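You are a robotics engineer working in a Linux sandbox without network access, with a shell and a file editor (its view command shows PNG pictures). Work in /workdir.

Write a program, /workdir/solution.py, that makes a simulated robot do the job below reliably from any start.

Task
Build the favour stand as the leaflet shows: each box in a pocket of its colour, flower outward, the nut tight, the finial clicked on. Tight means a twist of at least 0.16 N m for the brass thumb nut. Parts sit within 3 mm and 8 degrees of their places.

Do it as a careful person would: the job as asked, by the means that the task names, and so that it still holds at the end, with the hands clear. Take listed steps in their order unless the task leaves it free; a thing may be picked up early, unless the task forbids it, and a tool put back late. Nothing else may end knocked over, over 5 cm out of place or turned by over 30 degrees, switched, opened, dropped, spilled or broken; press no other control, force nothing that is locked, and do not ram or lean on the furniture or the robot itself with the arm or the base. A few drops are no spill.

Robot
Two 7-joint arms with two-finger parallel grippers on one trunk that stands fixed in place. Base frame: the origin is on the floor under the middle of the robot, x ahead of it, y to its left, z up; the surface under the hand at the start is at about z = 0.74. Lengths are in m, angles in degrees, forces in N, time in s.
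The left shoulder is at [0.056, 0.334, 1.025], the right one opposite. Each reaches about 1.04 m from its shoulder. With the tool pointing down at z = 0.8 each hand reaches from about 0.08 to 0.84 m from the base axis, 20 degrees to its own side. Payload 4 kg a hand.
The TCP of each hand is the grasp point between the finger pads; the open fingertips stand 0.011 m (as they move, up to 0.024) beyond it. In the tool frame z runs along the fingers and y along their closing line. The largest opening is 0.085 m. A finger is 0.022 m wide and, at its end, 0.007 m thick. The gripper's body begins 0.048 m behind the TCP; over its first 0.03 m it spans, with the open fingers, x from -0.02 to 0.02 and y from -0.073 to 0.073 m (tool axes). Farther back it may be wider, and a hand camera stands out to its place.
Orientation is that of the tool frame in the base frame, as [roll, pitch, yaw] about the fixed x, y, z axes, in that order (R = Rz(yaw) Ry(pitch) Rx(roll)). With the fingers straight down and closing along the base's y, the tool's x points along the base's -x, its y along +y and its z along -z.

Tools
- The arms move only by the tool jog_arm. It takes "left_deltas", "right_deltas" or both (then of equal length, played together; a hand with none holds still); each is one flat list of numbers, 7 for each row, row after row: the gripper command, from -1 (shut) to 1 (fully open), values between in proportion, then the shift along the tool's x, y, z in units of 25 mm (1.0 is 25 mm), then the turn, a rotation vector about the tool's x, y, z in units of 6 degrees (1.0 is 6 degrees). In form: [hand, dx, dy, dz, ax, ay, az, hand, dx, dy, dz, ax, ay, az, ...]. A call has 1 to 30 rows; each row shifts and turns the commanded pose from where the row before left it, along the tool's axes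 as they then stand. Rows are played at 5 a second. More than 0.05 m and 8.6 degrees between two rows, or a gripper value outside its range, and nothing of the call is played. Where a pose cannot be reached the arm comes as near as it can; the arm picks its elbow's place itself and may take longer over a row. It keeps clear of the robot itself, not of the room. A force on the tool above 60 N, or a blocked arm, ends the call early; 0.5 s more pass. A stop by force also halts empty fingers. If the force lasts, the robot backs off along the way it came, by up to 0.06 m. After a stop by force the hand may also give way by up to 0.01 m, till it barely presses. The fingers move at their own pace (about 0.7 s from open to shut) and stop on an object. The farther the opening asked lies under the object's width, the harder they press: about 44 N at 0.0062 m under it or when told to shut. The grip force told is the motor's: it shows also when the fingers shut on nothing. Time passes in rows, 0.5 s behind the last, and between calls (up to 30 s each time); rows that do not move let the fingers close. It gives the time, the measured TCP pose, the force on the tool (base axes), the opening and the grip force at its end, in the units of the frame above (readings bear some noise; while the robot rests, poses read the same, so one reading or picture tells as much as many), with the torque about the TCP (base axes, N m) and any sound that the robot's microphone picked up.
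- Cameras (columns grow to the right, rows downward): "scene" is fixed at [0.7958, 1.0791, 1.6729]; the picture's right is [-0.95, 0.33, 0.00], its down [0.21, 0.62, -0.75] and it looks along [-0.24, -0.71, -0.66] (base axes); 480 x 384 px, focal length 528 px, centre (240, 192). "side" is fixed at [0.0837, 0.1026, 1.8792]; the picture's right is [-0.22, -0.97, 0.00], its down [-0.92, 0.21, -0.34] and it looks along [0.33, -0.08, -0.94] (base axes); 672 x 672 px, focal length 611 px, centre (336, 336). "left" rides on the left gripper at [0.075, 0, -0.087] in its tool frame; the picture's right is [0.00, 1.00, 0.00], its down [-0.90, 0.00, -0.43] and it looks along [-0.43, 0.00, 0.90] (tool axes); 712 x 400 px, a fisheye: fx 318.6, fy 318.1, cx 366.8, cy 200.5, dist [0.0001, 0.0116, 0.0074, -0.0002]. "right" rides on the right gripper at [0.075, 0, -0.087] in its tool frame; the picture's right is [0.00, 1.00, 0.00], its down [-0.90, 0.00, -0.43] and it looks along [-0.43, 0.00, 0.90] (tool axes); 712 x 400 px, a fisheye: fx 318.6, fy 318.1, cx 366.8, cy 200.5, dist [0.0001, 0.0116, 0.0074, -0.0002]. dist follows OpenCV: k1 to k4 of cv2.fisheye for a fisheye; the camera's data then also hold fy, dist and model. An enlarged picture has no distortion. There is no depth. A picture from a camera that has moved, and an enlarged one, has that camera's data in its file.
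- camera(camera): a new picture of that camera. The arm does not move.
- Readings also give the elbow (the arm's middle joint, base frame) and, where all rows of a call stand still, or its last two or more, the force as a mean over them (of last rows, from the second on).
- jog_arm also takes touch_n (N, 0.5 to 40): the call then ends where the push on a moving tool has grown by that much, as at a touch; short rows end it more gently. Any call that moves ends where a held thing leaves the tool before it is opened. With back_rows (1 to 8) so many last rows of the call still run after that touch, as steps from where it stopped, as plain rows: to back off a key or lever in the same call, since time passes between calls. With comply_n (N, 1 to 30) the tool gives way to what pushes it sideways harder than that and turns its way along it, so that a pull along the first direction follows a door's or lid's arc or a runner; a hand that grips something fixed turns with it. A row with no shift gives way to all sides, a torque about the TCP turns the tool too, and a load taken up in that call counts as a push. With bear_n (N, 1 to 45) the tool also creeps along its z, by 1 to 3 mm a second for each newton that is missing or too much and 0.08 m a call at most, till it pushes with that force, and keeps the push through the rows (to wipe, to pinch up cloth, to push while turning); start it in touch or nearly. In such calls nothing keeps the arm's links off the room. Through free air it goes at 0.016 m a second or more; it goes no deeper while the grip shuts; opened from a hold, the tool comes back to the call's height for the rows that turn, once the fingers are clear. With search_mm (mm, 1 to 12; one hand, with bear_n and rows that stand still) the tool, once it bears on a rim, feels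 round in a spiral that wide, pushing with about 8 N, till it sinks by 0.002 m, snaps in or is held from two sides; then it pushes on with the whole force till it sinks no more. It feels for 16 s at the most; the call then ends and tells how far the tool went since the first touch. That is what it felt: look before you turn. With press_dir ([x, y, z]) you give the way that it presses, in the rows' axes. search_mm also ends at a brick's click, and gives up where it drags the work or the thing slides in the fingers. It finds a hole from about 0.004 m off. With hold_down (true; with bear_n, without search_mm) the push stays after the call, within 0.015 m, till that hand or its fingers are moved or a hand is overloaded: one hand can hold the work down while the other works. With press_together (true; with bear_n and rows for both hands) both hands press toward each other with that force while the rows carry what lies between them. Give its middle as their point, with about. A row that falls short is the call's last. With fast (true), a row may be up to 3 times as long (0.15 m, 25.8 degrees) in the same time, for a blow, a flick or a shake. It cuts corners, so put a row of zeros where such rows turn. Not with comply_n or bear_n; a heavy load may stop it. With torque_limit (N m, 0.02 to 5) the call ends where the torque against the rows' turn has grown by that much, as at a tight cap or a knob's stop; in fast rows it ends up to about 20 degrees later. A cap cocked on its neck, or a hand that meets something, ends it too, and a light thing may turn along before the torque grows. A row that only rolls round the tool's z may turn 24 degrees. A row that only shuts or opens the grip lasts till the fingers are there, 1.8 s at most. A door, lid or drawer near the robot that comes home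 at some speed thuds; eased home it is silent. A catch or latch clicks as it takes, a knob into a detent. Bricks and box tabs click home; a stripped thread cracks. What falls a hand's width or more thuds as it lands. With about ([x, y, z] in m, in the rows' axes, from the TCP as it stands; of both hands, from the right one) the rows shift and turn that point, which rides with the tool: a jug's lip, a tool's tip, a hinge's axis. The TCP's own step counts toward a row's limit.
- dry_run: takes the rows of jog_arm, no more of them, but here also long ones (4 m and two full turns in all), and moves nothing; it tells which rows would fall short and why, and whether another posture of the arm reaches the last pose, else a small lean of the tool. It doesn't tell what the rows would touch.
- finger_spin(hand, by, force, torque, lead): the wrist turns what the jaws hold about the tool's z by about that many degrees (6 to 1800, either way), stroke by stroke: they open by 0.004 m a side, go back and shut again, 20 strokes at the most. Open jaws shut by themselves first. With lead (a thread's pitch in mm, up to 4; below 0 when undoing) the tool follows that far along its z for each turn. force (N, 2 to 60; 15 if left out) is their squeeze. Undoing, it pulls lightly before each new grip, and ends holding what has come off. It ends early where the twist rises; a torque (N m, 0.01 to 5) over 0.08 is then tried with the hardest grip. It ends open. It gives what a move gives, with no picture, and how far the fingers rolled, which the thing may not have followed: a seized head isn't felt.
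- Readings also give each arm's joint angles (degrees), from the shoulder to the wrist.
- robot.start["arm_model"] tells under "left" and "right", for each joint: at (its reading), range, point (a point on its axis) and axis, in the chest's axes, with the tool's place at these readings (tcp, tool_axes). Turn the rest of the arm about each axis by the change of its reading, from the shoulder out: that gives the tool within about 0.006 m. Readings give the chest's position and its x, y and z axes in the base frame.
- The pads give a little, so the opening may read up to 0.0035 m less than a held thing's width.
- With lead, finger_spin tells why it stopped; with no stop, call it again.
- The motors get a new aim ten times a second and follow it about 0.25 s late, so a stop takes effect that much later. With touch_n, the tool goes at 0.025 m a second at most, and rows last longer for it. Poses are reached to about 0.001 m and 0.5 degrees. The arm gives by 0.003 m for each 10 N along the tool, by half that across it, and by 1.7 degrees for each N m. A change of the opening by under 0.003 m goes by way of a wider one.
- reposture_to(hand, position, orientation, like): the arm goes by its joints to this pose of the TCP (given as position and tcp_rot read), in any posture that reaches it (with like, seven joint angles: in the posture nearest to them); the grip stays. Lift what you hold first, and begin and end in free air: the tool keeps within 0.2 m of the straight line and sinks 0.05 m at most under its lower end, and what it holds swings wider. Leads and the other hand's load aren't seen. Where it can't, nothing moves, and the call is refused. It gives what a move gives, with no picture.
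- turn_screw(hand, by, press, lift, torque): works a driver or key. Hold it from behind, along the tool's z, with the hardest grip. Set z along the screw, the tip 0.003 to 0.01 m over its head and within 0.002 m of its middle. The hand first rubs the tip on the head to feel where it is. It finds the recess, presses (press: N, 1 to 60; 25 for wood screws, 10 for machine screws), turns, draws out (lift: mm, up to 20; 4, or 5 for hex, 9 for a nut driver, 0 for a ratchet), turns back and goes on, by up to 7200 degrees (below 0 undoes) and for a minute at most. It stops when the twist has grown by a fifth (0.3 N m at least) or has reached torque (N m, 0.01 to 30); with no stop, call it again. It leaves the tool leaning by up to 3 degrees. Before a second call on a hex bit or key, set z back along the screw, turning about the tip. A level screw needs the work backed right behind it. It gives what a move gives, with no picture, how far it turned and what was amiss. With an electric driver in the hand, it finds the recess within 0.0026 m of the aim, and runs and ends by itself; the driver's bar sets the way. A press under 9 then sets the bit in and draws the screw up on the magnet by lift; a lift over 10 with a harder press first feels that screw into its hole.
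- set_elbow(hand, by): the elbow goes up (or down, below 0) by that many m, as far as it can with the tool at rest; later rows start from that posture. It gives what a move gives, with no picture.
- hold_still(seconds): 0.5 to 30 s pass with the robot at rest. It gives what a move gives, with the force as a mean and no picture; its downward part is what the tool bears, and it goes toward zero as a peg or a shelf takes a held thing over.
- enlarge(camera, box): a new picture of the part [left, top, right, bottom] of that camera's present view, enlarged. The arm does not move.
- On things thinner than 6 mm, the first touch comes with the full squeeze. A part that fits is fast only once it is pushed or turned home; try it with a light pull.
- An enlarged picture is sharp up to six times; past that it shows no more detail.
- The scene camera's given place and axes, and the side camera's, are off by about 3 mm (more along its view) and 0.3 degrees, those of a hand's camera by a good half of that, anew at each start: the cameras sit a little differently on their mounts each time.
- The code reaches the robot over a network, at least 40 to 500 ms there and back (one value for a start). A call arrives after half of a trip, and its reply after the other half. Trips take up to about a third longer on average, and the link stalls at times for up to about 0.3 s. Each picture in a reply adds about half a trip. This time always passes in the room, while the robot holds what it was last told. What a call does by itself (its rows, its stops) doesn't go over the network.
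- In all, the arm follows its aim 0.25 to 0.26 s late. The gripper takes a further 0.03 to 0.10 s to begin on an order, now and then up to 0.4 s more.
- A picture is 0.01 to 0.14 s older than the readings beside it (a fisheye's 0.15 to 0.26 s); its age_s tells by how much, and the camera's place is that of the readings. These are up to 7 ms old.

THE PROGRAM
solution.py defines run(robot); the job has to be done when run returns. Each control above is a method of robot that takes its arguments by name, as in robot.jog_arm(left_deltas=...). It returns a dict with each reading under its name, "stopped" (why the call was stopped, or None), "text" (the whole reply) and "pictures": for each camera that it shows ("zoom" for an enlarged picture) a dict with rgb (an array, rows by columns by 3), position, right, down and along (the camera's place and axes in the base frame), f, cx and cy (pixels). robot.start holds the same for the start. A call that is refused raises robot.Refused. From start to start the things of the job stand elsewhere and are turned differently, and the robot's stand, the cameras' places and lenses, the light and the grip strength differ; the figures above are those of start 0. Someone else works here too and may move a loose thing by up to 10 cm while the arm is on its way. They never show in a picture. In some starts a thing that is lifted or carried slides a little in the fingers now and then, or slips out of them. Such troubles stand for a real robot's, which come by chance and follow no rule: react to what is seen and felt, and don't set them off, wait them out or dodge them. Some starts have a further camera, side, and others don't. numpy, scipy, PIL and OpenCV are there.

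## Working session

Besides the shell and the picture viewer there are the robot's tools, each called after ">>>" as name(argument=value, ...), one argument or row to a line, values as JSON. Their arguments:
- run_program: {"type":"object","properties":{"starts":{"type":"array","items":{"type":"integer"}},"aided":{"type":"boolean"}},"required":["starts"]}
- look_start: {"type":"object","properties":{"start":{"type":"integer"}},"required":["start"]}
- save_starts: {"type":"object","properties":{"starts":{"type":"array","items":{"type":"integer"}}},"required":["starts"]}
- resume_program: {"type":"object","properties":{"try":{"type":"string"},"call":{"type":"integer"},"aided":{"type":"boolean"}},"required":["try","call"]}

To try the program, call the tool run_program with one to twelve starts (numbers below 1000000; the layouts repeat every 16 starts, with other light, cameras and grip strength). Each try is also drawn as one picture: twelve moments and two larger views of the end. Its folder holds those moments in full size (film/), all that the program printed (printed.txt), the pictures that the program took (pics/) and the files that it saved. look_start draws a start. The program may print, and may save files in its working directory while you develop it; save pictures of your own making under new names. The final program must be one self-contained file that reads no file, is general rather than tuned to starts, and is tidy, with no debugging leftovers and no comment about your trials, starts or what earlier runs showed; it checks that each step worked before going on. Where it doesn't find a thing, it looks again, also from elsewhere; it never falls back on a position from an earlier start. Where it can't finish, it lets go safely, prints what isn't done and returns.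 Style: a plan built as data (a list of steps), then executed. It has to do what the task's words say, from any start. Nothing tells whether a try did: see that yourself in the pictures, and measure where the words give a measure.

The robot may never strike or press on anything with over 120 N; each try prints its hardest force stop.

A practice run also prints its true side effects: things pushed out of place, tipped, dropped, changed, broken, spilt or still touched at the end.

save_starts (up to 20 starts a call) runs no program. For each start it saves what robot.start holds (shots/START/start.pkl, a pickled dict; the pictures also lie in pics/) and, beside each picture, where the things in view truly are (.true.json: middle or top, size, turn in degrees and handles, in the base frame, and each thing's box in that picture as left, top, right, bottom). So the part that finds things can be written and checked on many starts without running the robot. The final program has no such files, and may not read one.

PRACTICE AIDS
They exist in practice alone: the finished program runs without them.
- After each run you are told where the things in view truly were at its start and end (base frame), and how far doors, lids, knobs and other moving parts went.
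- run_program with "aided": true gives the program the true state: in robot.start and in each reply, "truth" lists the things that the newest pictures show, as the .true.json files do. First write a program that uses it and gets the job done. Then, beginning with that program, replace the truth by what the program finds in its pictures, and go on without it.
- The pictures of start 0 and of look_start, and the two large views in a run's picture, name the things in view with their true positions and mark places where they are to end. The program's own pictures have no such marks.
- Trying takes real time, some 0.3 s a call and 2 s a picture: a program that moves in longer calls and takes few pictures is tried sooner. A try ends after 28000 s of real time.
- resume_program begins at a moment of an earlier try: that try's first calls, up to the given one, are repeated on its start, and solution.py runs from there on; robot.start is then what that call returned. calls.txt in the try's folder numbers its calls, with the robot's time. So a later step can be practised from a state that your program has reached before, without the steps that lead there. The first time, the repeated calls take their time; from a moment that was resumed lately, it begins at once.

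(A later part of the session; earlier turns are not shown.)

```bash
cd /workdir; dev/build.sh dev; cat src/50_planning.py; sed -n 1,330p src/60_job.py
```

```text
2125 solution.py
# ---------------------------------------------------------------------------- planning

BACK_OFF = shift(z=-0.06)  # along the tool, before a grasp and after letting go
Reach = namedtuple("Reach", "cost pose joints")


def gaps(points, solids, within=0.04):
    """For sets of points (sets, points, 3): how far each set keeps from each solid, up to a limit."""
    middles = (points.min(1) + points.max(1)) / 2
    radii = norm(points - middles[:, None], axis=2).max(1)
    found = np.full((len(points), len(solids)), within)
    for index, solid in enumerate(solids):
        near = solid.distance(middles) < radii + within
        if near.any():
            found[near, index] = solid.distance(points[near]).min(1).clip(max=within)
    return found


def placed(poses, points):
    return points @ poses[:, :3, :3].transpose(0, 2, 1) + poses[:, None, :3, 3]


def crowding(room, least, ample):
    """The cost of having only so much room to each solid."""
    return np.where(room.min(1) < least, np.inf, 10 * (ramp(-room, -ample, -least) ** 2).sum(1))


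def reach(arm, poses, opening, solids, near=None):
    """The best posture in which to arrive at the first pose and glide through the others."""
    options = [arm.postures(pose) for pose in poses]
    if not all(options):
        return None
    joints, elbows, costs = map(np.array, zip(*options))
    cost = np.where(abs(joints - joints[0]).max(axis=(0, 2)) < 50, costs.max(0), np.inf)
    if cost.min() == np.inf:
        return None
    cost += crowding(gaps(placed(np.array(poses), hand_skin(opening)), solids), 0.0015, 0.012).max()
    if cost.min() == np.inf:
        return None
    limbs = np.hstack([arm.limbs(pose, own[:len(SWIVELS)]) for pose, own in zip(poses, elbows)])
    cost += np.tile(crowding(gaps(limbs, solids, 0.12) - LIMB_RADIUS, 0.012, 0.06), 4)
    cost += abs(joints[0] - (arm.joints if near is None else near)).max(1) / 60
    best = cost.argmin()
    return Reach(cost[best], poses[0], joints[0, best]) if cost[best] < np.inf else None


def cheapest(options):
    return min(filter(None, options), key=lambda option: option.cost, default=None)


def detours(arm, goal):
    """Postures above the way from the present one to the goal."""
    anchors = np.linspace(arm.joints, goal, 3)
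    yield from arm.home
    for anchor, pose in zip(anchors, arm.forward(anchors)[0]):
        homeward = unit((arm.shoulder - pose[:3, 3]) * [1, 1, 0])
        for rise, pull in itertools.product((0.05, 0.12, 0.2), (0, 0.07, 0.18)):
            above = frame(homeward * pull + [0, 0, rise]) @ pose
            options = arm.postures(above)
            if options and options[2].min() < np.inf:
                joints, _, cost = options
                yield joints[np.argmin(cost + abs(joints - anchor).max(1) / 10)]


def route(arm, goal, solids):
    """Postures through which the arm gets to the goal with room to spare; the goal comes last."""
    skin, stops = arm.skin, [arm.joints, goal, *detours(arm, goal)]

    def room_along(path):
        poses, elbows = arm.forward(path)
        hand = gaps(placed(poses, skin), solids).min(1)
        limbs = gaps(arm.limbs(poses, elbows), solids, 0.1).min(1) - LIMB_RADIUS
        return poses[:, :3, 3], np.minimum(hand, limbs)

    ends, room_at_ends = room_along(stops[:2])

    @lru_cache(maxsize=None)
    def is_free(a, b, margin):
        sweep = abs(stops[a] - stops[b]) @ [1, 1, 0.7, 0.7, 0.4, 0.4, 0.15]
        places, room = room_along(np.linspace(stops[a], stops[b], int(sweep / 2) + 3))
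        eased = room_at_ends - 0.4 * abs(room_at_ends) + 0.15 * norm(places[:, None] - ends, axis=2)
        return np.all(room >= np.minimum(margin, eased.min(1)))

    def seconds(way):
        return sum(1 + abs(stops[a] - stops[b]).max() / 20 for a, b in zip(way, way[1:]))

    ways = sorted(((0, *between, 1) for count in range(3)
                   for between in itertools.permutations(range(2, len(stops)), count)), key=seconds)
    for margin, way in itertools.product((0.025, 0.01, 0.003), ways):
        legs = list(zip(way, way[1:]))
        if all(is_free(a, b, margin) for a, b in [legs[0], legs[-1], *legs[1:-1]]):
            return [stops[index] for index in way[1:]]
    raise Surprise(f"the {arm.name} arm has no free way")


# A pick turns the thing's frame by a symmetry, then grasps it with the fingers opened so far.
Pick = namedtuple("Pick", "cost arm thing symmetry grasp opening reach")
Place = namedtuple("Place", "cost target reach")


def plan_pick(arm, thing, grasp, solids):
    kind, options = thing.kind, []
    for flip, yaw in itertools.product(kind.flips, kind.turns):
        tool = thing.pose @ flip @ yaw @ grasp.pose
        if tool[2, 2] > -0.3:
            continue
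        for spare, cost in ((0.016, 0), (0.008, 5)):
            opening = round(grasp.width + spare, 3)
            way = reach(arm, [tool @ BACK_OFF, tool, shift(z=0.06) @ tool], opening, solids)
            if way:
                options.append(Pick(way.cost + cost + grasp.cost, arm, thing, flip @ yaw, grasp, opening, way))
                if way.cost < 5:
                    break
    return cheapest(options)


def plan_lay(arm, hold, width, target, solids):
    """A way to lay a held part on the board; the last bit of it is left to touch."""
    return plan_place(arm, hold, width, [shift(z=0.004) @ target], 0.055, solids)


def plan_place(arm, hold, width, targets, rise, solids):
    """The best of the targets on which to set down, from rise above it, a part held like this."""
    options = []
    for target in targets:
        tool = target @ inv(hold)
        if tool[2, 2] < -0.3:
            poses = [shift(z=rise) @ tool, tool, shift(z=rise / 2) @ tool, tool @ BACK_OFF]
            way = reach(arm, poses, round(width + 0.01, 3), solids)
            options.append(way and Place(way.cost, target, way))
    return cheapest(options)


# ---------------------------------------------------------------------------- the job

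# Where the parts of a kind go: their poses on the parent part; how far above them they first meet
# what they fit into; from how far above they are brought down; and how far above they may be let go.
Seating = namedtuple("Seating", "kind parent seats mouth rise slack")

# Survey poses of the left hand: offset from the board's middle, height, and forward tilt.
SURVEY = [((-0.05, 0.44), 1.05, 5), ((0.11, 0.42), 1.05, 25), ((0.1, 0.27), 1.07, 45),
          ((0.04, 0.08), 1.07, 50), ((-0.03, 0.16), 1.05, 10)]
OTHER_VIEWS = [(0.05, 0.07), (-0.06, -0.07), (0.06, -0.05), (-0.04, 0.08), (0.1, 0)]  # shifts of these
TIGHT = 0.21  # N m, with a margin over what the task asks for
NUT_HOME = 0.1575  # the height of the tightened nut on the base


def looking_down(x, y, z, tilt):
    return shift(x, y, z) @ turn("z", 180) @ DOWN @ turn("y", tilt)


def furniture(board):
    """The table and what stands round it, placed by the board."""
    far, high = 2.0, (0.5, 2.0)
    around = [block((-far, far), (-far, far), (0.5, TABLE_TOP)),
              block(*np.outer(BOARD_HALF + 0.004, (-1, 1)), (0.7, BOARD_TOP)),
              block((-far, far), (-far, -0.68), high),
              block((0.59, far), (-far, far), high),
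              block((-0.1, far), (0.7, far), (0.5, 0.95)),
              block((0.32, far), (0.34, far), (1.05, 2.0)),
              block((0.32, far), (-far, -0.34), (1.05, 2.0))]
    return [solid.at(frame(board)) for solid in around]


def leaflet_solid(pose):
    """The room that the leaflet and its prop take up."""
    height = 0.27
    side = [(-0.01, 0), (0.2, 0), (LEAFLET_LEAN * height - 0.01, height), (0.2, height)]
    return Solid([(x, y, TABLE_TOP + z) for x, z in side for y in (-0.235, 0.235)]).at(pose)


def misfit(thing, seat):
    """How far a thing is from a seat, in metres and in degrees."""
    kind, poses = thing.kind, [thing.pose @ flip for flip in thing.kind.flips]
    if kind.is_round:
        tilt = min(angle(pose[:3, 2], seat[:3, 2]) for pose in poses)
    else:
        tilt = min(norm(rotation_between(thing.pose @ yaw, seat)) for yaw in kind.turns)
    return norm(thing.middle - apply(seat, kind.middle)), tilt


def is_seated(thing, seat, leeway=1.0):
    distance, tilt = misfit(thing, seat)
    if not isinstance(thing.kind, Box):  # the rod centres it
        return distance < 0.005 and tilt < 7
    return distance < 0.003 * leeway and tilt < 7 * leeway


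def is_astray(thing, base):
    """Whether a loose thing has come to lie on the stand."""
    return norm((thing.middle - base.middle)[:2]) < 0.15


class Job:
    def __init__(self, robot):
        self.link = Link(robot)
        self.arms = [Arm(self.link, "left"), Arm(self.link, "right")]
        self.trunk = [block((-0.1, 0.17), (-0.48, 0.48), (0.5, 0.747)),
                      block((0.02, 0.1), (-0.04, 0.04), (0.7, 2.0))]
        self.trunk += [lathe((0.05, 0.7), (0.05, 1.06), count=8).at(frame(arm.shoulder * [1, 1, 0]))
                       for arm in self.arms]
        # Till the room has been seen, the hands stay high and near.
        self.room = [block((-2, 2), (-2, 2), (0.5, 0.94)), block((0.7, 2), (-2, 2), (0.5, 2)),
                     block((-2, 2), (-2, -0.58), (0.5, 2))]
        self.board, self.things, self.parking_room = None, [], {}
        self.up_to_date, self.twist = False, 0.0
        self.other_views = itertools.cycle(OTHER_VIEWS)
        self.attempts = Counter()  # with each arm and grasp, since a part last went in
        self.doubted = []  # the places where a close look did not bear out the survey

    # -- what is where

    def built(self, kind=None):
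        return [thing for thing in self.things if thing.built and kind in (None, thing.kind)]

    def loose(self, kind=None):
        return [thing for thing in self.things if not thing.built and kind in (None, thing.kind)]

    @property
    def progress(self):
        return len(self.built()) + (self.twist >= TIGHT)

    def others(self, *things):
        return [thing for thing in self.things if thing not in things]

    def obstacles(self, arm, *ignored):
        """All that an arm has to keep clear of, with the other arm parked."""
        things = [solid for thing in self.others(arm.load, *ignored) for solid in thing.solids]
        return self.room + self.trunk + things + self.parking_room[self.other(arm).name]

    def other(self, arm):
        return self.arms[arm is self.arms[0]]

    def free_seats(self, seating):
        seats = [self.built(seating.parent)[0].pose @ seat for seat in seating.seats]
        return [seat for seat in seats
                if all(misfit(thing, seat)[0] > 0.02 for thing in self.built(seating.kind))]

    # -- getting about

    def travel(self, arm, way, solids=None):
        if solids is None:
            self.park(self.other(arm))
            solids = self.obstacles(arm)
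        goal = arm.exact(way.joints, way.pose)
        for stop in route(arm, goal, solids)[:-1]:
            arm.swing(stop)
        arm.swing(goal, way.pose)

    def visit(self, arm, pose):
        """Takes a hand to a pose, if it can get there."""
        way = reach(arm, [pose], arm.width, self.obstacles(arm))
        if way:
            self.travel(arm, way)
        return way

    def park(self, arm):
        if not arm.parked:
            solids = self.room + self.trunk + self.other(arm).solids
            solids += [solid for thing in self.others(arm.load) for solid in thing.solids]
            pose = looking_down(0.36, 0.36 * arm.side, 1.07, 25)
            self.travel(arm, reach(arm, [pose], arm.width, self.room), solids)
            arm.parked, arm.home, self.parking_room[arm.name] = True, [arm.joints], arm.solids

    # -- looking

    def snapshot(self, arm, *zoom):
        view = arm.look(*zoom)
        view.screen += arm.load.solids if arm.load else []
        return view

    def first_look(self):
        """Parks the hands, and learns the cameras' white and where the table stands."""
        views = []
        for arm in sorted(self.arms, key=lambda arm: -abs(arm.pose[1, 3])):
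            self.park(arm)
            own = [arm.first_view, arm.look()]
            balance_white(own)
            views += own
        self.board = find_board(views)
        self.room = furniture(self.board) + [block((self.board[0] + 0.26, 2), (-2, 2), (0.5, 1.02))]

    def sweep(self, offset):
        """Wide views of the whole table from both hands."""
        views = []
        for arm in sorted(self.arms, key=lambda arm: arm.parked):
            for (x, y), z, tilt in SURVEY:
                x, y = self.board[:2] + offset + [x, y * arm.side]
                if self.visit(arm, looking_down(x, y, z, tilt)):
                    if not arm.load and arm.opening < OPEN:
                        arm.grip(OPEN)
                    views.append(self.snapshot(arm))
            self.park(arm)
            views.append(self.snapshot(arm))
        return views

    def circle_stand(self, arm):
        """Close views of the stand, with the camera on different sides of it."""
        centre, views = self.built(BASE)[0].pose[:3, 3], []
        x, y = (centre - arm.shoulder)[:2]
        lean = turn("z", np.degrees(np.arctan2(y, x))) @ turn("y", -np.clip(100 * np.hypot(x, y) - 50, 0, 25))
        for roll in (260, 180, 100):
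            pose = frame(centre + [0, 0, 0.035]) @ lean @ turn("z", roll) @ DOWN @ shift(z=-0.235)
            if self.visit(arm, pose):
                views.append(self.snapshot(arm, centre + [0, 0, 0.02], 0.14))
        return views

    def fit_stand(self, parts, views, play, reaches=COARSE):
        """Fits parts of the stand as one body that slides on the board."""
        return fit(parts, views, self.others(*parts), parts[0].pose,
                   (play, play, 1e-5), (0.001, 0.001, 1000 * play), reaches)

    def find_stand(self, views):
        """Finds the base, and moves along with it what has been built on it."""
        stand = self.built()
        result = stand and self.fit_stand(stand, views, 0.003)
        if result and result.support > 0.65:
            self.move_stand(result.motion)
        elif not (base := find_plate(BASE, views, [], [BOARD_TOP])):
            return False
        elif stand:
            pose = min((base.pose @ yaw for yaw in BASE.turns),
                       key=lambda pose: norm(rotation_between(pose, stand[0].pose)))
            pose[2, 3] = stand[0].pose[2, 3]
            self.move_stand(pose @ inv(stand[0].pose))
            self.move_stand(self.fit_stand(stand, views, 0.005).motion)
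        else:
            base.built, base.pose[2, 3], self.things = True, BOARD_TOP, [base]
            calibrate(base, views + [view for arm in self.arms[::-1] for view in self.circle_stand(arm)])
        if self.built(TIER):
            self.follow_stand(views, TIER)
        return True

    def move_stand(self, motion, but=()):
        """Moves what has been built, unless that is by no more than the pictures may err."""
        base = self.built(BASE)[0].pose
        if norm((motion @ base - base)[:3, 3]) > 0.0025 or norm(rotation_between(motion @ base, base)) > 1.5:
            for thing in self.others(*but):
                thing.pose = motion @ thing.pose if thing.built else thing.pose

    def survey(self):
        """Finds everything anew, looking from other places while something is missing."""
        if self.up_to_date:
            return
        if self.board is None:
            self.first_look()
        views, held = [], [arm.load for arm in self.arms if arm.load]
        for offset in itertools.chain([(0, 0)], itertools.islice(self.other_views, 2)):
            views = views[-12:] + self.sweep(offset)
            if not self.things:
                for arm in self.arms:
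                    balance_white([view for view in views if view.camera is arm.camera])
                self.board = find_board(views)
                self.room = furniture(self.board) + [leaflet_solid(find_leaflet(views, self.board))]
            if self.find_stand(views):
                stand = [thing for thing in self.built() if not self.is_gone(thing, views)]
                self.things = stand + held + find_parts(views, stand + held, self.board)
                self.up_to_date = True
                if len(self.things) == sum(KIT.values()):
                    return
        if not self.up_to_date:
            raise Surprise("the base was not found")

    def is_gone(self, thing, views):
        if isinstance(thing.kind, Plate):
            return False
        share = colour_share(thing, views, self.others(thing))
        return share is not None and share < 0.2

    def follow_stand(self, views, parent=BASE):
        """Checks on the stand and follows it if it has shifted a little; the tier has play on the rod."""
        parts = self.built(TIER) + self.built(PINK) if parent is TIER else self.built()
        result = self.fit_stand(parts, views, 0.002, COARSE[1:])
        if result.count < 24:
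            return
        if result.support < 0.5:
            raise Surprise("the stand is not where it was")
        if parent is BASE:
            return self.move_stand(result.motion)
        for thing in parts:
            thing.pose = result.motion @ thing.pose
        self.move_stand(shift(*(parts[0].pose - self.built(BASE)[0].pose)[:2, 3]), but=parts)

    def doubt(self, thing, firmly=False):
        """Calls for a new survey; a mild doubt passes once that has found the thing in its place again."""
        if firmly or all(norm(thing.middle - place) > 0.006 for place in self.doubted):
            self.doubted.append(thing.middle)
            raise Surprise(f"a {thing.kind.name} is not where it was")

    def check_neighbours(self, thing, view):
        for other in self.loose():
            if other is not thing and norm(other.middle - thing.middle) < 0.2 and self.is_gone(other, [view]):
                self.doubt(other)

    def check_load(self, arm):
        """Measures how the part sits in the fingers; gives False if it is not made out."""
        thing = arm.load
        view = arm.look(thing.middle, thing.kind.radius + 0.012)
        seen, agreed = find_in_hand(thing, arm.pose, view, self.others(thing))
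        if agreed > 0.5:
            thing.pose, arm.hold = seen.pose, inv(arm.pose) @ seen.pose
        return agreed > 0.5

    def lookout(self, arm, way):
        """A stop next to the end of a way, at which the load is not seen against its own colour."""
        kind, eye, solids = arm.load.kind, arm.camera.mount[:3, 3], self.obstacles(arm)
        edges = np.vstack([group.points for group in kind.edges(apply(inv(arm.hold), eye))])
        beyond, alike = 4 * apply(arm.hold, edges) - 3 * eye, backdrops(kind, self.others(arm.load))

        def cost(offset):
            pose = frame(offset) @ way.pose
            blurred = sum(solid.hides(apply(pose, eye), apply(pose, beyond), 0.003) for solid in alike)
            return np.mean(blurred > 0) + 2.5 * norm(offset)

        offsets = np.vstack([np.zeros(3), circle(0.035, 0.01, 8), circle(0.07, 0.02, 8)])
        for offset in itertools.takewhile(np.any, sorted(offsets, key=cost)):
            poses = np.array([frame(share * offset) @ way.pose for share in (1, 0.5, 0)])
            stop = reach(arm, poses, arm.width, solids, way.joints)
            if (stop and abs(stop.joints - way.joints).max() < 25
                    and gaps(placed(poses[:2], arm.skin), solids).min() > 0.008):
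                return stop
        return way

    # -- choosing

    def picks(self, thing, grasps):
        found = []
        for arm in self.arms:
            obstacles = self.obstacles(arm, thing)
            for pick in filter(None, (plan_pick(arm, thing, grasp, obstacles) for grasp in grasps)):
                failures = max(self.attempts[arm, id(pick.grasp)] - 1, 0)
                found.append(pick._replace(cost=pick.cost + 5 * failures + 10 * arm.camera.dazzled))
        return found

    def endings(self, seating, seat, *ignored):
        """For each arm and grasp that can bring a part to the seat, what that costs."""
        kind, costs = seating.kind, {}
        for arm in self.arms:
            obstacles = self.obstacles(arm, *ignored)
            for grasp in kind.grasps:
                place = plan_place(arm, inv(grasp.pose), grasp.width,
                                   [seat @ yaw for yaw in kind.turns], seating.rise, obstacles)
                if place:
                    costs[arm, id(grasp)] = place.cost + 2 * arm.parked
        return costs

    def free_spots(self, thing):
        """Places on the board with room round them, the handiest first."""
        half = BOARD_HALF - (0.086 if thing.kind is TIER else 0.045)
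        spots = grid(np.linspace(-half[0], half[0], 7), np.linspace(-half[1], half[1], 21), BOARD_TOP)
        spots = spots.reshape(-1, 3) + self.board
        solids = [solid for other in self.others(thing) for solid in other.solids]
        room = gaps(spots[:, None] + [0, 0, 0.008], solids, 0.2).min(1) - thing.kind.radius
        cost = norm(spots[:, :2] - [0.42, 0], axis=1) + 4 * (0.06 - room).clip(min=0)
        return [spots[index] for index in np.argsort(cost) if room[index] > 0.02]

    def plan_relay(self, thing, picks, wanted):
        """A pick, and a place on the board from which one of the wanted grasps can take over.

        Failing that, a place where the thing at least lies in a better way.
        """
        kind, fallback = thing.kind, None
        obstacles = {arm: self.obstacles(arm, thing) for arm in self.arms}
```

```bash
cd /workdir; sed -n 331,700p src/60_job.py; cat dev/droptest.py
```

```text
        takers = [(arm, grasp) for arm in self.arms for grasp in kind.grasps if (arm, id(grasp)) in wanted]
        takers.sort(key=lambda taker: taker[1].cost + wanted[taker[0], id(taker[1])])
        for rest, spot in itertools.product(kind.rests, self.free_spots(thing)[:12]):
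            lying = shift(z=-apply(rest, kind.skin)[:, 2].min()) @ rest
            lying = frame(-apply(lying, kind.middle) * [1, 1, 0]) @ lying
            options = []
            for yaw, pick in itertools.product(yaws(30), sorted(picks, key=lambda pick: pick.cost)[:6]):
                target = frame(spot) @ yaw @ lying
                place = plan_lay(pick.arm, inv(pick.grasp.pose), pick.grasp.width, target, obstacles[pick.arm])
                if place:
                    options.append((pick.cost + place.cost, pick, target))
            for _, pick, target in sorted(options, key=lambda option: option[0]):
                fallback = fallback or (pick, target)
                if not takers or any(plan_pick(arm, Thing(kind, target), grasp, obstacles[arm])
                                     for arm, grasp in takers[:4]):
                    return pick, target
            if fallback and rest is not kind.rests[0]:
                break
        return fallback

    def choose(self, seating):
        """The next pick for a seating, with either its seat or a place on the board."""
        things = self.loose(seating.kind)
        if not things:
            raise Surprise(f"no {seating.kind.name} was found")
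        picks = {thing: self.picks(thing, thing.kind.grasps) for thing in things}
        astray = [thing for thing in things if is_astray(thing, self.built(BASE)[0])]
        direct, wanted = [], {}
        for seat in self.free_seats(seating):
            endings = self.endings(seating, seat, *astray)
            wanted.update(endings)
            options = [(pick.cost + endings[pick.arm, id(pick.grasp)], pick, seat)
                       for thing in astray or things for pick in picks[thing]
                       if (pick.arm, id(pick.grasp)) in endings]
            if options:
                direct.append(min(options, key=lambda option: option[0]))
        if direct:  # the hardest seat first, while there is still a choice of parts
            _, pick, seat = max(direct, key=lambda option: option[0])
            return pick, seat, True
        for thing in sorted(things, key=lambda thing: min([pick.cost for pick in picks[thing]] + [np.inf])):
            picks[thing] = picks[thing] or self.picks(thing, thing.kind.rough_grasps)
            relay = picks[thing] and wanted and self.plan_relay(thing, picks[thing], wanted)
            if relay:
                return (*relay, False)
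        # Something is in the way: move the nearest loose thing aside.
        focus = things[0].middle if wanted else self.free_seats(seating)[0][:3, 3]
        for thing in sorted(self.loose(), key=lambda thing: norm(thing.middle - focus)):
            if (thing is not things[0] or not wanted) and norm(thing.middle - focus) < 0.15:
                relay = self.plan_relay(thing, self.picks(thing, thing.kind.grasps), {})
                if relay:
                    return (*relay, False)
        raise Surprise(f"no way was found to bring the {seating.kind.name} to its place")

    # -- handling

    def examine(self, pick):
        """Looks at a part from close by; gives False if that calls for another plan."""
        arm, thing, kind = pick.arm, pick.thing, pick.thing.kind
        self.travel(arm, pick.reach)
        arm.grip(pick.opening)
        view, others = arm.look(), self.others(thing)
        self.check_neighbours(thing, view)
        if not isinstance(kind, (Box, Plate)):
            view = arm.look(thing.middle, kind.radius + 0.015)
        views = [view if is_astray(thing, self.built(BASE)[0]) else veiled(view, backdrops(kind, others))]
        seen, agreed = refit(Thing(kind, thing.pose @ pick.symmetry), views, others,
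                             (0.004, 0.004, 0.001), (3, 3, 8))
        if agreed < 0.6:
            self.doubt(thing, firmly=agreed < 0.4)
        seen = settle(seen, agreed, views, others, self.board)[0]
        same = not isinstance(kind, Box) or face_flower(seen, [view], others)
        thing.pose, tool = seen.pose, seen.pose @ pick.grasp.pose
        return same and reach(arm, [tool @ BACK_OFF, tool], pick.opening, self.obstacles(arm, thing))

    def pick_up(self, pick):
        arm, thing, kind = pick.arm, pick.thing, pick.thing.kind
        tool = thing.pose @ pick.grasp.pose
        arm.glide(tool @ shift(z=-0.04))
        if arm.glide(tool, touch_n=5)["stopped"]:
            arm.glide(arm.pose @ BACK_OFF)
            raise Surprise(f"the fingers met something beside the {kind.name}")
        arm.grip(pick.grasp.width - kind.squeeze)
        if not arm.gripping or abs(arm.width - pick.grasp.width) > 0.004:
            arm.grip(pick.opening)
            arm.glide(arm.pose @ BACK_OFF)
            raise Surprise(f"the fingers did not close on the {kind.name} as expected")
        # The pads have centred the part between them.
        error = inv(tool) @ arm.pose
        arm.load, arm.hold = thing, shift(-error[0, 3], 0, -error[2, 3]) @ inv(pick.grasp.pose)
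        base = self.built(BASE)[0].pose
        outward, rise = (thing.middle - base[:3, 3]) * [1, 1, 0], 0.06
        if norm(outward) < 0.015:  # it is on the rod
            rise = max(rise, base[2, 3] + STUD_TOP + 0.02 - thing.pose[2, 3])
        elif norm(outward) < kind.radius + 0.02:  # it could catch on what is on the rod
            arm.glide(frame(0.004 * unit(outward) + [0, 0, 0.002]) @ arm.pose)
        arm.glide(shift(z=rise) @ arm.pose)

    def let_go(self, arm):
        arm.load = None
        arm.grip(arm.width + 0.011)
        arm.glide(arm.pose @ BACK_OFF)

    def set_aside(self, arm, target=None):
        """Sets the load down on the board."""
        thing = arm.load
        place = target is not None and plan_lay(arm, arm.hold, arm.width, target, self.obstacles(arm))
        if not place:
            grasp = Grasp(inv(arm.hold), arm.width, 0)
            relay = self.plan_relay(thing, [Pick(0, arm, thing, None, grasp, None, None)], {})
            place = relay and plan_lay(arm, arm.hold, arm.width, relay[1], self.obstacles(arm))
        if place:
            self.travel(arm, place.reach)
            self.check_load(arm)
        else:
            self.park(arm)
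        in_place = place and norm(rotation_between(thing.pose, place.target)) < 25
        self.set_down(arm, shift(z=-0.012) @ place.target @ inv(arm.hold) if in_place else None)

    def set_down(self, arm, goal=None):
        """Lowers the load till it touches, straight down unless there is a goal, and lets go."""
        if goal is None:
            goal = shift(z=TABLE_TOP - 0.003 - apply(arm.pose, arm.skin)[:, 2].min()) @ arm.aim
        arm.glide(goal, slow=0.018, touch_n=3)
        self.let_go(arm)

    def seat_load(self, arm, seating, seat):
        """Brings the load to a seat and lowers it home; gives False if it would not go."""
        kind, thing, parent = seating.kind, arm.load, self.built(seating.parent)[0]
        place = plan_place(arm, arm.hold, arm.width, [seat @ yaw for yaw in kind.turns],
                           seating.rise, self.obstacles(arm))
        if not place:
            return False
        on_parent, lookout = inv(parent.pose) @ place.target, self.lookout(arm, place.reach)
        self.travel(arm, lookout)
        for attempt in range(3):
            self.follow_stand([arm.look()], seating.parent)
            target = parent.pose @ on_parent
            if not (self.check_load(arm) and norm(rotation_between(thing.pose, target)) < 30
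                    and plan_place(arm, arm.hold, arm.width, [target], seating.rise, self.obstacles(arm))):
                return False
            above = shift(z=seating.rise) @ target @ inv(arm.hold)
            arm.glide(above)
            if self.lower(arm, seating, target, insist=attempt > 0):
                return True
            arm.glide(shift(z=(above - arm.pose)[2, 3]) @ arm.pose)
            arm.glide(lookout.pose)
        return False

    def lower(self, arm, seating, target, insist):
        """Lowers the load, feeling for the way in if it stops short of its seat."""
        def height():
            return arm.load.pose[2, 3] - target[2, 3]

        def is_stopped_above(level, slow):
            return arm.glide(shift(z=level) @ target @ inv(arm.hold), slow=slow, touch_n=4)["stopped"]

        if seating.mouth > 0.015 and is_stopped_above(seating.mouth - 0.006, 0.012):
            arm.feel_in(6)
            if height() > seating.mouth - 0.003 or norm((arm.load.pose - target)[:2, 3]) > 0.007:
                return False
            target = shift(*(arm.load.pose - target)[:2, 3]) @ target
        if seating.kind is FINIAL:
            clicks = self.link.clicks
            is_stopped_above(-0.003, 0.016)
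            if self.link.clicks == clicks:
                arm.feel_in(12)
            return self.link.clicks > clicks or self.resists_pull(arm)
        while True:  # a part that rubs on the rod goes on from where the hand has given way
            before = height()
            is_stopped_above(-0.004, 0.014)
            if height() < seating.slack or before - height() < 0.002:
                break
            target = shift(*(arm.load.pose - target)[:2, 3]) @ target
        if insist and seating.slack <= height() < seating.mouth:
            arm.feel_in(5)
        return height() < seating.slack

    def resists_pull(self, arm):
        step = [*(0.0003 * arm.pose[2, :3]), 0, 0, 0]
        return bool(arm.jog([step] * 20, touch_n=2.5)["stopped"]) and arm.read("contact_force")[2] < -1

    def confirm(self, arm, thing, seating):
        """Looks whether a part that has been let go sits in its seat."""
        kind = thing.kind
        seat = min(self.free_seats(seating), key=lambda seat: misfit(thing, seat)[0])
        view = arm.look() if isinstance(kind, (Box, Plate)) else arm.look(thing.middle, kind.radius + 0.015)
        guess = Thing(kind, shift(*(seat - thing.pose)[:3, 3]) @ thing.pose, built=True)
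        play = ((0.002, 0.002, 0.001), (3, 3, 4)) if isinstance(kind, Box) else ((0.0007, 0.0007, 0.001), (1, 1, 4))
        seen, agreed = refit(guess, [view], self.others(thing), *play, COARSE[1:])
        if agreed > 0.5 and is_seated(seen, seat):
            thing.pose, thing.built = seen.pose, True
        elif kind is FINIAL:  # it has been heard or felt to hold
            thing.built = True
        else:
            raise Surprise(f"the {kind.name} does not sit in its place")

    # -- the steps

    def adopt(self, things, seating, leeway):
        """Counts those of the things as built that lie in a seat as they are; a finial needs its click."""
        for thing in things:
            if thing.kind is seating.kind and thing.kind is not FINIAL:
                thing.built = any(is_seated(thing, seat, leeway) for seat in self.free_seats(seating))
        return any(thing.built for thing in things)

    def put(self, seating):
        """Fills all seats of a seating."""
        for arm in self.arms:
            if arm.load:
                self.set_aside(arm)
        self.adopt(self.loose(), seating, leeway=0.5)
        for _ in range(6 * len(seating.seats)):
            if not self.free_seats(seating):
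                return
            pick, target, is_seat = self.choose(seating)
            self.attempts[pick.arm, id(pick.grasp)] += 1
            if not self.examine(pick) or self.adopt([pick.thing], seating, leeway=0.8):
                continue
            self.pick_up(pick)
            if not is_seat:
                self.set_aside(pick.arm, target)
            elif self.seat_load(pick.arm, seating, target):
                self.let_go(pick.arm)
                self.confirm(pick.arm, pick.thing, seating)
                self.attempts.clear()
            else:
                raise Surprise(f"the {seating.kind.name} did not go in")
        if self.free_seats(seating):
            raise Surprise(f"the {seating.kind.name} would not go into its place")

    def tighten(self):
        """Spins the nut down with the fingers, then measures its twist."""
        if self.twist >= TIGHT:
            return
        nut, base, grasp = self.built(NUT)[0], self.built(BASE)[0], NUT.grasps[0]
        height = max(nut.middle[2] - NUT.middle[2] - base.pose[2, 3], NUT_HOME)
        targets = [base.pose @ shift(z=height) @ yaw for yaw in NUT.turns]
        places = [(plan_place(arm, inv(grasp.pose), 0.04, targets, 0.04, self.obstacles(arm, nut)), arm)
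                  for arm in self.arms]
        place, arm = min((pair for pair in places if pair[0]), default=(None, None),
                         key=lambda pair: pair[0].cost + 5 * pair[1].parked)
        if not place:
            raise Surprise("no hand gets at the nut")
        on_base = inv(base.pose) @ place.target
        self.travel(arm, place.reach)
        arm.grip(0.045)
        self.follow_stand([arm.look()], TIER)
        unloaded = arm.torque()
        if arm.glide(base.pose @ on_base @ grasp.pose, touch_n=5)["stopped"]:
            raise Surprise("the fingers met something beside the nut")
        for _ in range(7):
            if arm.act("finger_spin", hand=arm.name, by=1800, lead=1, torque=TIGHT)["stopped"]:
                self.twist = arm.try_twist(unloaded + TIGHT) - unloaded
                if self.twist >= TIGHT or arm.width < grasp.width - 0.004:
                    break
        arm.grip(0.045)
        arm.glide(arm.pose @ BACK_OFF)
        home = base.pose @ shift(z=NUT_HOME)
        seen, agreed = refit(Thing(NUT, home), [arm.look(home[:3, 3], 0.035)], self.others(nut),
                             (0.0005, 0.0005, 0.004), (1, 1, 1))
        nut.pose = seen.pose
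        if agreed < 0.5 or abs(nut.middle[2] - NUT.middle[2] - home[2, 3]) > 0.0045 or self.twist < TIGHT:
            self.twist = 0.0
            raise Surprise("the nut is not down and tight")
        print(f"The nut holds a twist of {self.twist:.2f} N m.")

    def inspect(self):
        """Looks over the finished stand from all sides; this leaves the hands parked."""
        views = self.sweep((0, 0))
        self.find_stand(views)
        for seating in SEATINGS:
            seats = [self.built(seating.parent)[0].pose @ seat for seat in seating.seats]
            for box in self.built(seating.kind):
                box.pose, others = min(seats, key=lambda seat: misfit(box, seat)[0]), self.others(box)
                result = fit([box], views, others, frame(box.middle), [0.001] * 3, [1.5] * 3, FINE)
                box.built = (result.count < 20 or result.support > 0.55) and face_flower(box, views, others)
        for thing in self.built(FINIAL):
            thing.built = not self.is_gone(thing, views)
        if self.loose():
            raise Surprise(f"a {self.loose()[0].kind.name} does not sit in its place")

    def recover(self):
        """Takes the hands up and away from the work after a surprise, and sets down what they hold."""
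        self.up_to_date = False
        for arm in self.arms:
            if not (arm.parked or arm.load):  # what lay between its fingers may be anywhere now
                self.things = [thing for thing in self.things
                               if thing.built or norm(thing.middle - arm.pose[:3, 3]) > 0.06]
                arm.grip(min(arm.width + 0.011, OPEN))
                arm.glide(shift(z=np.clip(0.97 - arm.pose[2, 3], 0, 0.04)) @ arm.pose)
            elif arm.load:
                with suppress(Surprise):
                    self.set_aside(arm)

    def give_up(self):
        """Puts down what is held and takes the hands clear, as far as that can be done."""
        self.recover()
        for arm in self.arms:
            with suppress(Surprise):
                if arm.load:
                    self.set_down(arm)
                self.park(arm)


def in_pockets(kind, plate):
    return Seating(kind, plate, [pose for colour, pose in plate.pockets if colour == kind.colour],
                   mouth=0.006, rise=0.065, slack=0.0025)


def on_rod(kind, height, meets):
    return Seating(kind, BASE, [shift(z=height)], mouth=meets - height, rise=STUD_TOP + 0.02 - height,
                   slack=0.003 if kind is NUT else 0.012)


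SEATINGS = [in_pockets(BLUE, BASE), in_pockets(MINT, BASE), in_pockets(PINK, TIER)]
Step = namedtuple("Step", "words action arguments", defaults=[()])
PLAN = [
    Step("find the base and the parts", Job.survey),
    Step("four blue boxes in the blue pockets", Job.put, [SEATINGS[0]]),
    Step("four mint boxes in the mint pockets", Job.put, [SEATINGS[1]]),
    Step("the long pillar on the rod", Job.put, [on_rod(PILLAR, 0.014, SHOULDER)]),
    Step("the upper tier on the rod", Job.put, [on_rod(TIER, 0.089, SHOULDER)]),
    Step("the short collar on the rod", Job.put, [on_rod(COLLAR, 0.115, SHOULDER)]),
    Step("the nut on the stud", Job.put, [on_rod(NUT, 0.1635, STUD_TOP)]),
    Step("the nut tight", Job.tighten),
    Step("four pink boxes in the pink pockets", Job.put, [SEATINGS[2]]),
    Step("the finial clicked on", Job.put, [on_rod(FINIAL, 0.172, STUD_TOP)]),
    Step("a last look, and the hands clear", Job.inspect),
]
PATIENCE = 6  # so many surprises in a row, with nothing gained between them, end the job


def run(robot):
    """Works through the plan. After a surprise it starts over; steps that are done pass at once."""
    job, done, progress, setbacks = Job(robot), set(), 0, 0
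    while setbacks < PATIENCE:
        try:
            if setbacks:
                job.recover()
            for step in PLAN:
                done.discard(step.words)
                step.action(job, *step.arguments)
                done.add(step.words)
            print("The favour stand is built.")
            return
        except Surprise as surprise:
            print(f"Looking again: {surprise}.")
            setbacks = 1 if job.progress > progress else setbacks + 1
            progress = max(progress, job.progress)
    job.give_up()
    print("Not done: " + "; ".join(step.words for step in PLAN if step.words not in done) + ".")
"""droptest.py KIND first last: random landings of a dropped part, planned through with the mock"""
import sys; ARG=sys.argv[1:]; sys.argv=sys.argv[:1]+[a for a in ARG if a=='-v']
__name__='x'
exec(open('/workdir/dev/plantest.py').read())
def settle(t,a,*r): return t,a
STEP_OF={'blue':1,'mint':2,'pillar':3,'tier':4,'collar':5,'nut':6,'pink':8,'finial':9}
def staged(n,k):
    m,j=setup(n); j.notes=[]
    for step in PLAN[1:k]:
        if step.action is Job.put:
            s=step.arguments[0]
            for seat in j.free_seats(s):
                t=j.loose(s.kind)[0]; t.pose=seat; t.built=True
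    return m,j
def top_at(j,pts):
    base=j.built(BASE)[0].pose[:3,3]
    on=norm(pts[:,:2]-base[:2],axis=1)<0.131
    board=np.all(abs(pts[:,:2]-j.board[:2])<BOARD_HALF,axis=1)
    return np.where(on,0.762,np.where(board,BOARD_TOP,TABLE_TOP))
def land(j,t,rng):
    kind=t.kind; base=j.built(BASE)[0].pose[:3,3]; others=[s for o in j.others(t) for s in (o.solids if o.kind is not BASE else o.solids[1:])]
    rests={'box':[np.eye(4)]*3+[turn('y',110),turn('y',-110),turn('x',90)],'pillar':[turn('y',90)],'collar':[turn('y',90)]*2+[np.eye(4)],'nut':[np.eye(4),NUT.rests[1]],'finial':FINIAL.rests,'tier':[np.eye(4)]}[kind.name.split()[-1]]
    src=t.middle
    for _ in range(500):
        R=turn('z',rng.uniform(0,360))@rests[rng.integers(len(rests))]
        xy=src[:2]+rng.uniform(0,0.9)*(base[:2]-src[:2])+rng.normal(0,0.06,2)
        if not(-0.19<xy[0]-j.board[0]<0.33 and abs(xy[1]-j.board[1])<0.6): continue
        def at(xy):
            P=frame([*xy,0])@R@frame(-kind.middle); sk=apply(P,kind.skin); tops=top_at(j,sk)
            P=shift(z=(tops-sk[:,2]).max())@P; sk=apply(P,kind.skin)
            ok=top_at(j,apply(P,kind.middle)[None])[0]==tops.max()
            return P,min(min(s.distance(sk).min() for s in others+j.room[2:]),0.05),ok
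        P,g,ok=at(xy)
        if g<0.0005 or not ok: continue
        if rng.random()<0.6:
            d=unit(np.append(rng.normal(size=2),0))[:2]
            for _ in range(60):
                P2,g2,ok2=at(xy+0.002*d)
                if g2<0.0005 or not ok2: break
                xy=xy+0.002*d; P,g=P2,g2
        t.pose=P; return g,round(angle(P[:3,2],[0,0,1]))
name=ARG[0]; bad=0
for seed in (range(int(ARG[1]),int(ARG[2])) if ',' not in ARG[1] else map(int,filter(None,ARG[1].split(',')))):
    rng=np.random.default_rng(seed); n=seed%16; k=STEP_OF[name]; m,j=staged(n,k); s=PLAN[k].arguments[0]
    for seat in j.free_seats(s)[1:]:
        t=j.loose(s.kind)[rng.integers(len(j.loose(s.kind)))]; t.pose=seat; t.built=True
    t=j.loose(s.kind)[0]; g,tilt=land(j,t,rng); t0=time.process_time(); mid=t.middle
    near=min(j.others(t),key=lambda o:min(x.distance(apply(t.pose,t.kind.skin)).min() for x in (o.solids if o.kind is not BASE else o.solids[1:])))
    try: j.put(s); res=''
    except Surprise as e: res='FAIL '+str(e)[:30]; bad+=1
    if res or len(j.notes)>2 or VERB: print(seed,name,(mid-[*j.board[:2],0]).round(3),'r',round(norm((mid-j.built(BASE)[0].middle)[:2]),3),'tilt',tilt,'gap',round(g*1e3),near.kind.name,int(near.built),' '.join(j.notes),res,f'{time.process_time()-t0:.0f}s',flush=True)
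print(name,'bad',bad)
```

```bash
cd /workdir; cat dev/plantest.py; cat src/40_arm.py
```

```text
exec(open('/workdir/dev/mock.py').read())
import traceback
np.set_printoptions(precision=3,suppress=True)
def fit(things,*a,**k): return Fit(np.eye(4),1.0,100)
def face_flower(*a): return True
def settle(t,a,*r): return t,a
def colour_share(*a): return 1
VERB='-v' in sys.argv
def setup(n):
    m=Mock(n); j=Job(m); m.job=j; m.part={}
    D=pickle.load(open(f'/workdir/tmp/layout{n}.pkl','rb'))
    for arm in sorted(j.arms, key=lambda arm: -abs(arm.pose[1, 3])): j.park(arm)
    j.board=D['board']; j.room=furniture(j.board)+[leaflet_solid(D['leaf'])]
    j.things=[Thing(KINDS[k],p,b) for k,p,b in D['things']]; j.up_to_date=True
    return m,j
_pu=Job.pick_up; _lg=Job.let_go; _ch=Job.choose; _grip=Arm.grip
def pu(s,pick):
    s.link.robot.next=pick; return _pu(s,pick)
def grip(a,opening):
    m=a.link.robot; p=getattr(m,'next',None)
    if p and p.arm is a and opening<p.grasp.width: m.part[a.name]=p.grasp.width; m.next=None
    elif opening>m.part.get(a.name,0): m.part[a.name]=0
    _grip(a,opening)
def ch(s,seating):
    t0=time.process_time(); r=_ch(s,seating); p=r[0]; k=p.thing.kind
    s.notes.append(f"{k.name.split()[-1 if 'box' not in k.name else 0][:3]}{p.arm.name[0].upper()}{[id(g) for g in k.grasps+k.rough_grasps].index(id(p.grasp))}:{p.cost:.0f}{'' if r[2] else '>RELAY'}"+(f'({time.process_time()-t0:.0f}s)' if time.process_time()-t0>6 else ''))
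    if VERB: print(s.notes[-1],p.thing.middle,r[1][:3,3],flush=True)
    return r
Job.pick_up=pu; Arm.grip=grip; Job.choose=ch
_jog=Mock.jog_arm
def jog(s,**k):
    h='left' if 'left_deltas' in k else 'right'; a=s.arm(h); out=_jog(s,**k)
    return out
Mock.jog_arm=jog
_conf=Job.confirm
if __name__=='__main__':
  for n in [int(a) for a in sys.argv[1:] if a[0]!='-']:
    t0=time.process_time(); m,j=setup(n); j.notes=[]
    try:
        if '-s' in sys.argv: print('views',len(j.sweep((0,0))),len(j.sweep((0.05,0.07))),len(j.sweep((-0.06,-0.07))),[len(j.circle_stand(a,(260,180,100))) for a in j.arms],m.t); continue
        for step in PLAN[1:]: step.action(j,*step.arguments)
    except Exception as e:
        j.notes.append('FAIL '+repr(e)+('' if isinstance(e,Surprise) and not VERB else traceback.format_exc()[-900*VERB-1:]))
    print(n,f'sim {m.t:.0f} cpu {time.process_time()-t0:.0f} calls {m.calls}',' '.join(j.notes),flush=True)
# ---------------------------------------------------------------------------- the arms

UPPER_ARM, FOREARM, HAND = 0.4207, 0.3144, 0.3095
LIMB_RADIUS = 0.052
JOINT_SIGNS = {"left": np.array([-1, 1, 1, 1, 1, 1, 1]), "right": np.array([1, 1, -1, 1, -1, 1, -1])}
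SWIVELS = np.arange(-45, 46, 15)  # of the elbow, about the line from the shoulder to the wrist


def ball_joint(rotations):
    """Both sets of z, y, z angles that give the rotations."""
    first = np.degrees(np.column_stack([np.arctan2(rotations[:, 1, 2], rotations[:, 0, 2]),
                                        np.arccos(rotations[:, 2, 2].clip(-1, 1)),
                                        np.arctan2(rotations[:, 2, 1], -rotations[:, 2, 0])]))
    return first, first * [1, -1, 1] + [180, 0, 180]


class Link:
    """The robot, with its latest readings."""

    def __init__(self, robot):
        self.robot, self.readings = robot, dict(robot.start)
        self.clicks = 0  # how many have been heard

    def call(self, control, **arguments):
        reply = getattr(self.robot, control)(**arguments)
        self.readings.update(reply)
        self.clicks += "snap" in str(reply.get("heard"))
        return reply


class Arm:
    def __init__(self, link, name):
        self.link, self.name, self.side = link, name, 1 if name == "left" else -1
        start, model = link.readings, link.readings["arm_model"][name]
        chest = frame(start["chest position"], np.transpose(start["chest axes"]))
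        self.zero, self.limits = np.array(model["at"]), np.array(model["range"])
        self.pivots, self.axes = apply(chest, model["point"]), unit(model["axis"] @ chest[:3, :3].T)
        self.tool = chest @ frame(model["tcp"], np.transpose(model["tool_axes"]))
        self.shoulder = np.append(self.pivots[0, :2], self.pivots[1, 2])
        self.opening = min(self.read("gripper_width"), OPEN)
        self.load, self.hold = None, None  # the thing in the hand, and its pose in the tool's frame
        self.aim = self.pose  # the commanded pose, from which rows start
        self.parked, self.home = False, []  # the posture in which it parks, once that is known
        self.camera = Camera(start["pictures"][name], self.pose)
        self.first_view = self.view(start["pictures"][name])

    # -- state

    def read(self, name):
        return self.link.readings[f"{self.name}_{name}"]

    @property
    def pose(self):
        rotation = Rotation.from_euler("xyz", self.read("tcp_rot"), degrees=True)
        return frame(self.read("position"), rotation.as_matrix())

    @property
    def joints(self):
        return np.array(self.read("joint angles"))

    @property
    def width(self):
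        return round(min(self.read("gripper_width"), OPEN), 3)

    @property
    def gripping(self):
        return self.read("gripper_force") > 2.5

    @property
    def skin(self):
        """Points on the hand and its load, in the tool's frame."""
        load = [apply(self.hold, self.load.kind.skin)] if self.load else []
        return np.vstack([hand_skin(self.width)] + load)

    @property
    def solids(self):
        """The room that it takes up."""
        pose = self.pose
        bends = [self.shoulder, self.read("elbow"), apply(pose, (0, 0, -HAND)), apply(pose, (0, 0, -0.1))]
        ball = LIMB_RADIUS * unit(np.array([c for c in itertools.product((-1, 0, 1), repeat=3) if any(c)]))
        limbs = [Solid(np.vstack([a + ball, b + ball])) for a, b in zip(bends, bends[1:])]
        return limbs + [Solid(apply(pose, self.skin))]

    # -- kinematics

    def forward(self, joints):
        """The tool's poses and the elbow's places for rows of joint angles."""
        chain = [np.eye(4)]
        for pivot, axis, change in zip(self.pivots, self.axes, (np.array(joints) - self.zero).T):
            step = np.tile(np.eye(4), (len(change), 1, 1))
            step[:, :3, :3] = Rotation.from_rotvec(np.outer(change, axis), degrees=True).as_matrix()
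            step[:, :3, 3] = pivot - step[:, :3, :3] @ pivot
            chain.append(chain[-1] @ step)
        return chain[-1] @ self.tool, (chain[3] @ [*self.pivots[3], 1])[:, :3]

    def postures(self, pose):
        """Joint angles that about reach a pose, with their elbows and how awkward they are."""
        span = apply(pose, (0, 0, -HAND)) - self.shoulder
        length, along = norm(span), unit(span)
        if not 0.26 < length < 0.726:
            return None
        up = unit([0, 0, 1] - along[2] * along)
        ahead = (UPPER_ARM ** 2 + length ** 2 - FOREARM ** 2) / (2 * length)
        swivels = np.radians(SWIVELS)[:, None]
        out = np.cos(swivels) * up + np.sin(swivels) * np.cross(up, along) * self.side
        elbows = ahead * along + np.sqrt(UPPER_ARM ** 2 - ahead ** 2) * out
        upper, lower = unit(elbows), unit(span - elbows)
        hinge = unit(np.cross(upper, lower))
        upper_axes, lower_axes = (np.stack([np.cross(hinge, limb), hinge, limb], axis=2)
                                  for limb in (upper, lower))
        bend = np.full((len(SWIVELS), 1), angle(upper[0], lower[0]))
        wrists = ball_joint(lower_axes.transpose(0, 2, 1) @ pose[:3, :3] * [-1, -1, 1])
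        joints = np.vstack([np.hstack([shoulder, bend, wrist])
                            for shoulder in ball_joint(upper_axes) for wrist in wrists])
        joints = ((joints + 180) % 360 - 180) * JOINT_SIGNS[self.name]
        slack = np.minimum(joints - self.limits[:, 0], self.limits[:, 1] - joints)
        cost = (np.tile(SWIVELS, 4) / 20) ** 2 + 6 * ramp(length, 0.68, 0.726) ** 2
        cost += 8 * (ramp(-slack, -18, -4) ** 2).sum(1) + 10 * ramp(-abs(joints[:, 5]), -30, -10) ** 2
        cost += 3 * ramp(abs(joints[:, [2, 4]]), 80, 140).sum(1)
        cost[(slack.min(1) < 4) | (abs(joints[:, 5]) < 10)] = np.inf
        return joints, np.tile(elbows, (4, 1)) + self.shoulder, cost

    def exact(self, joints, pose):
        """The joint angles next to the given ones that reach the pose exactly."""
        for _ in range(4):
            poses = self.forward(joints + np.vstack([np.zeros(7), np.eye(7) * 0.1]))[0]
            errors = np.array([[*(pose[:3, 3] - near[:3, 3]) * 200, *rotation_between(near, pose)]
                               for near in poses])
            slope = (errors[0] - errors[1:]) / 0.1
            joints = joints + slope @ np.linalg.solve(slope.T @ slope + 1e-3 * np.eye(6), errors[0])
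        return joints.clip(self.limits[:, 0] + 1, self.limits[:, 1] - 1)

    def limbs(self, poses, elbows):
        """The middles of balls of LIMB_RADIUS that fill the arm."""
        wrists, palms = (np.broadcast_to(poses[..., :3, 3] - back * poses[..., :3, 2], elbows.shape)
                         for back in (HAND, 0.17))
        return np.concatenate([np.linspace(0.6 * self.shoulder + 0.4 * elbows, elbows, 6, axis=1),
                               np.linspace(elbows, wrists, 7, axis=1),
                               np.linspace(wrists, palms, 5, axis=1)], axis=1)

    # -- motion

    def act(self, control, aim=None, **arguments):
        """Runs a control that should end at the aim, and notices if the load has gone."""
        self.parked = False
        reply = self.link.call(control, **arguments)
        arrived = aim is not None and not reply["stopped"] and norm((aim - self.pose)[:3, 3]) < 0.003
        self.aim = aim if arrived else self.pose
        if self.load:
            self.load.pose = self.pose @ self.hold
            if not self.gripping:
                name, self.load = self.load.kind.name, None
                raise Surprise(f"the {name} has left the fingers")
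        return reply

    def jog(self, rows, **guard):
        """Plays rows of a shift and a turn in the tool's axes; gives the last reply."""
        command = float(np.clip(2 * self.opening / OPEN - 1, -1, 1))
        for first in range(0, len(rows), 30):
            aim, deltas = self.aim, []
            for row in np.array(rows[first:first + 30], float):
                aim = aim @ twist([*row[:3], *np.radians(row[3:])])
                deltas += [command, *(row / [0.025, 0.025, 0.025, 6, 6, 6]).tolist()]
            reply = self.act("jog_arm", None if "bear_n" in guard else aim,
                             **{f"{self.name}_deltas": deltas}, **guard)
            if reply["stopped"]:
                break
        return reply

    def glide(self, pose, slow=0.0, **guard):
        """Moves in a straight line, over the last part of it slowly; gives the last reply."""
        start = self.aim
        move, spin = pose[:3, 3] - start[:3, 3], rotation_between(start, pose)
        length = max(norm(move), 1e-6)
        slow = min(slow, length)
        quick = int(np.ceil(max((length - slow) / 0.02, norm(spin) / 5 * (slow < length))))
        shares = np.append(np.linspace(0, 1 - slow / length, quick + 1),
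                           np.linspace(1 - slow / length, 1, int(np.ceil(slow / 0.002)) + 1)[1:])
        rows = []
        for done, more in zip(shares, np.diff(shares)):
            axes = start[:3, :3] @ Rotation.from_rotvec(spin * done, degrees=True).as_matrix()
            rows.append([*(move @ axes) * more, *spin * more])
        return self.jog(rows + [np.zeros(6)], **guard)

    def feel_in(self, force):
        """Bears down with the load and feels round for the way in."""
        self.jog(np.zeros((4, 6)), bear_n=force, search_mm=3, press_dir=(-self.pose[2, :3]).tolist())

    def grip(self, opening):
        self.opening = opening
        self.jog(np.zeros((1, 6)))

    def torque(self):
        """The torque on the tool about the upright, as a mean."""
        return np.mean([self.act("hold_still", self.aim, seconds=0.5)[f"{self.name}_ft_torque"][2]
                        for _ in range(3)])

    def try_twist(self, wanted):
        """Grips the nut and turns it in tiny steps till it resists with the wanted torque; gives that."""
        if self.joints[6] * JOINT_SIGNS[self.name][6] > 150:  # the wrist is near its stop
            self.jog([[0, 0, 0, 0, 0, -15]] * 2)
        self.grip(0)
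        for _ in range(12):
            self.jog([[0, 0, 0, 0, 0, 0.3]])
            if (torque := self.torque()) >= wanted:
                break
        return torque

    def swing(self, joints, pose=None):
        """Goes straight in joint space, in as few parts as the robot accepts."""
        for _ in range(20):
            path = np.linspace(self.joints, joints, 9)
            poses = self.forward(path)[0]
            poses[-1] = poses[-1] if pose is None else pose
            for stop in range(8, 0, -1):
                places = poses[:stop + 1, :3, 3]
                bulge = norm(places - np.linspace(places[0], places[-1], stop + 1), axis=1).max()
                sag = places[[0, -1], 2].min() - places[:, 2].min()
                if bulge < 0.12 and sag < 0.03 and self.reposture(poses[stop], path[stop]):
                    break
            else:
                stop = min(int(np.ceil(64 / max(abs(joints - self.joints).max(), 1))), 8)
                self.glide(poses[stop])
            if norm((self.pose - poses[stop])[:3, 3]) > 0.01:
                break
            if stop == 8:
                return
        raise Surprise(f"the {self.name} arm was stopped on its way")

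    def reposture(self, pose, joints):
        """Gives False if the robot refuses the move."""
        orientation = Rotation.from_matrix(pose[:3, :3]).as_euler("xyz", degrees=True)
        try:
            return self.act("reposture_to", pose, hand=self.name, position=pose[:3, 3].tolist(),
                            orientation=orientation.tolist(), like=joints.tolist())
        except self.link.robot.Refused:
            return False

    # -- pictures

    def view(self, picture):
        return View(picture, self.camera, self.pose, [solid.at(self.pose) for solid in fingers(self.width)])

    def look(self, centre=None, radius=None):
        """A new picture: the whole view, or enlarged round a point."""
        if centre is None:
            return self.view(self.link.call("camera", camera=self.name)["pictures"][self.name])
        wide = self.first_view
        seen_at_first = apply(wide.tool @ inv(self.pose), centre)
        half = min(radius / wide.pixel_size(seen_at_first), wide.size[1] / 2 - 1)
        middle = wide.project(seen_at_first).clip(half, wide.size - half)
        box = np.append(middle - half, middle + half).clip(0, np.tile(wide.size, 2)).tolist()
        return self.view(self.link.call("enlarge", camera=self.name, box=box)["pictures"]["zoom"])
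```

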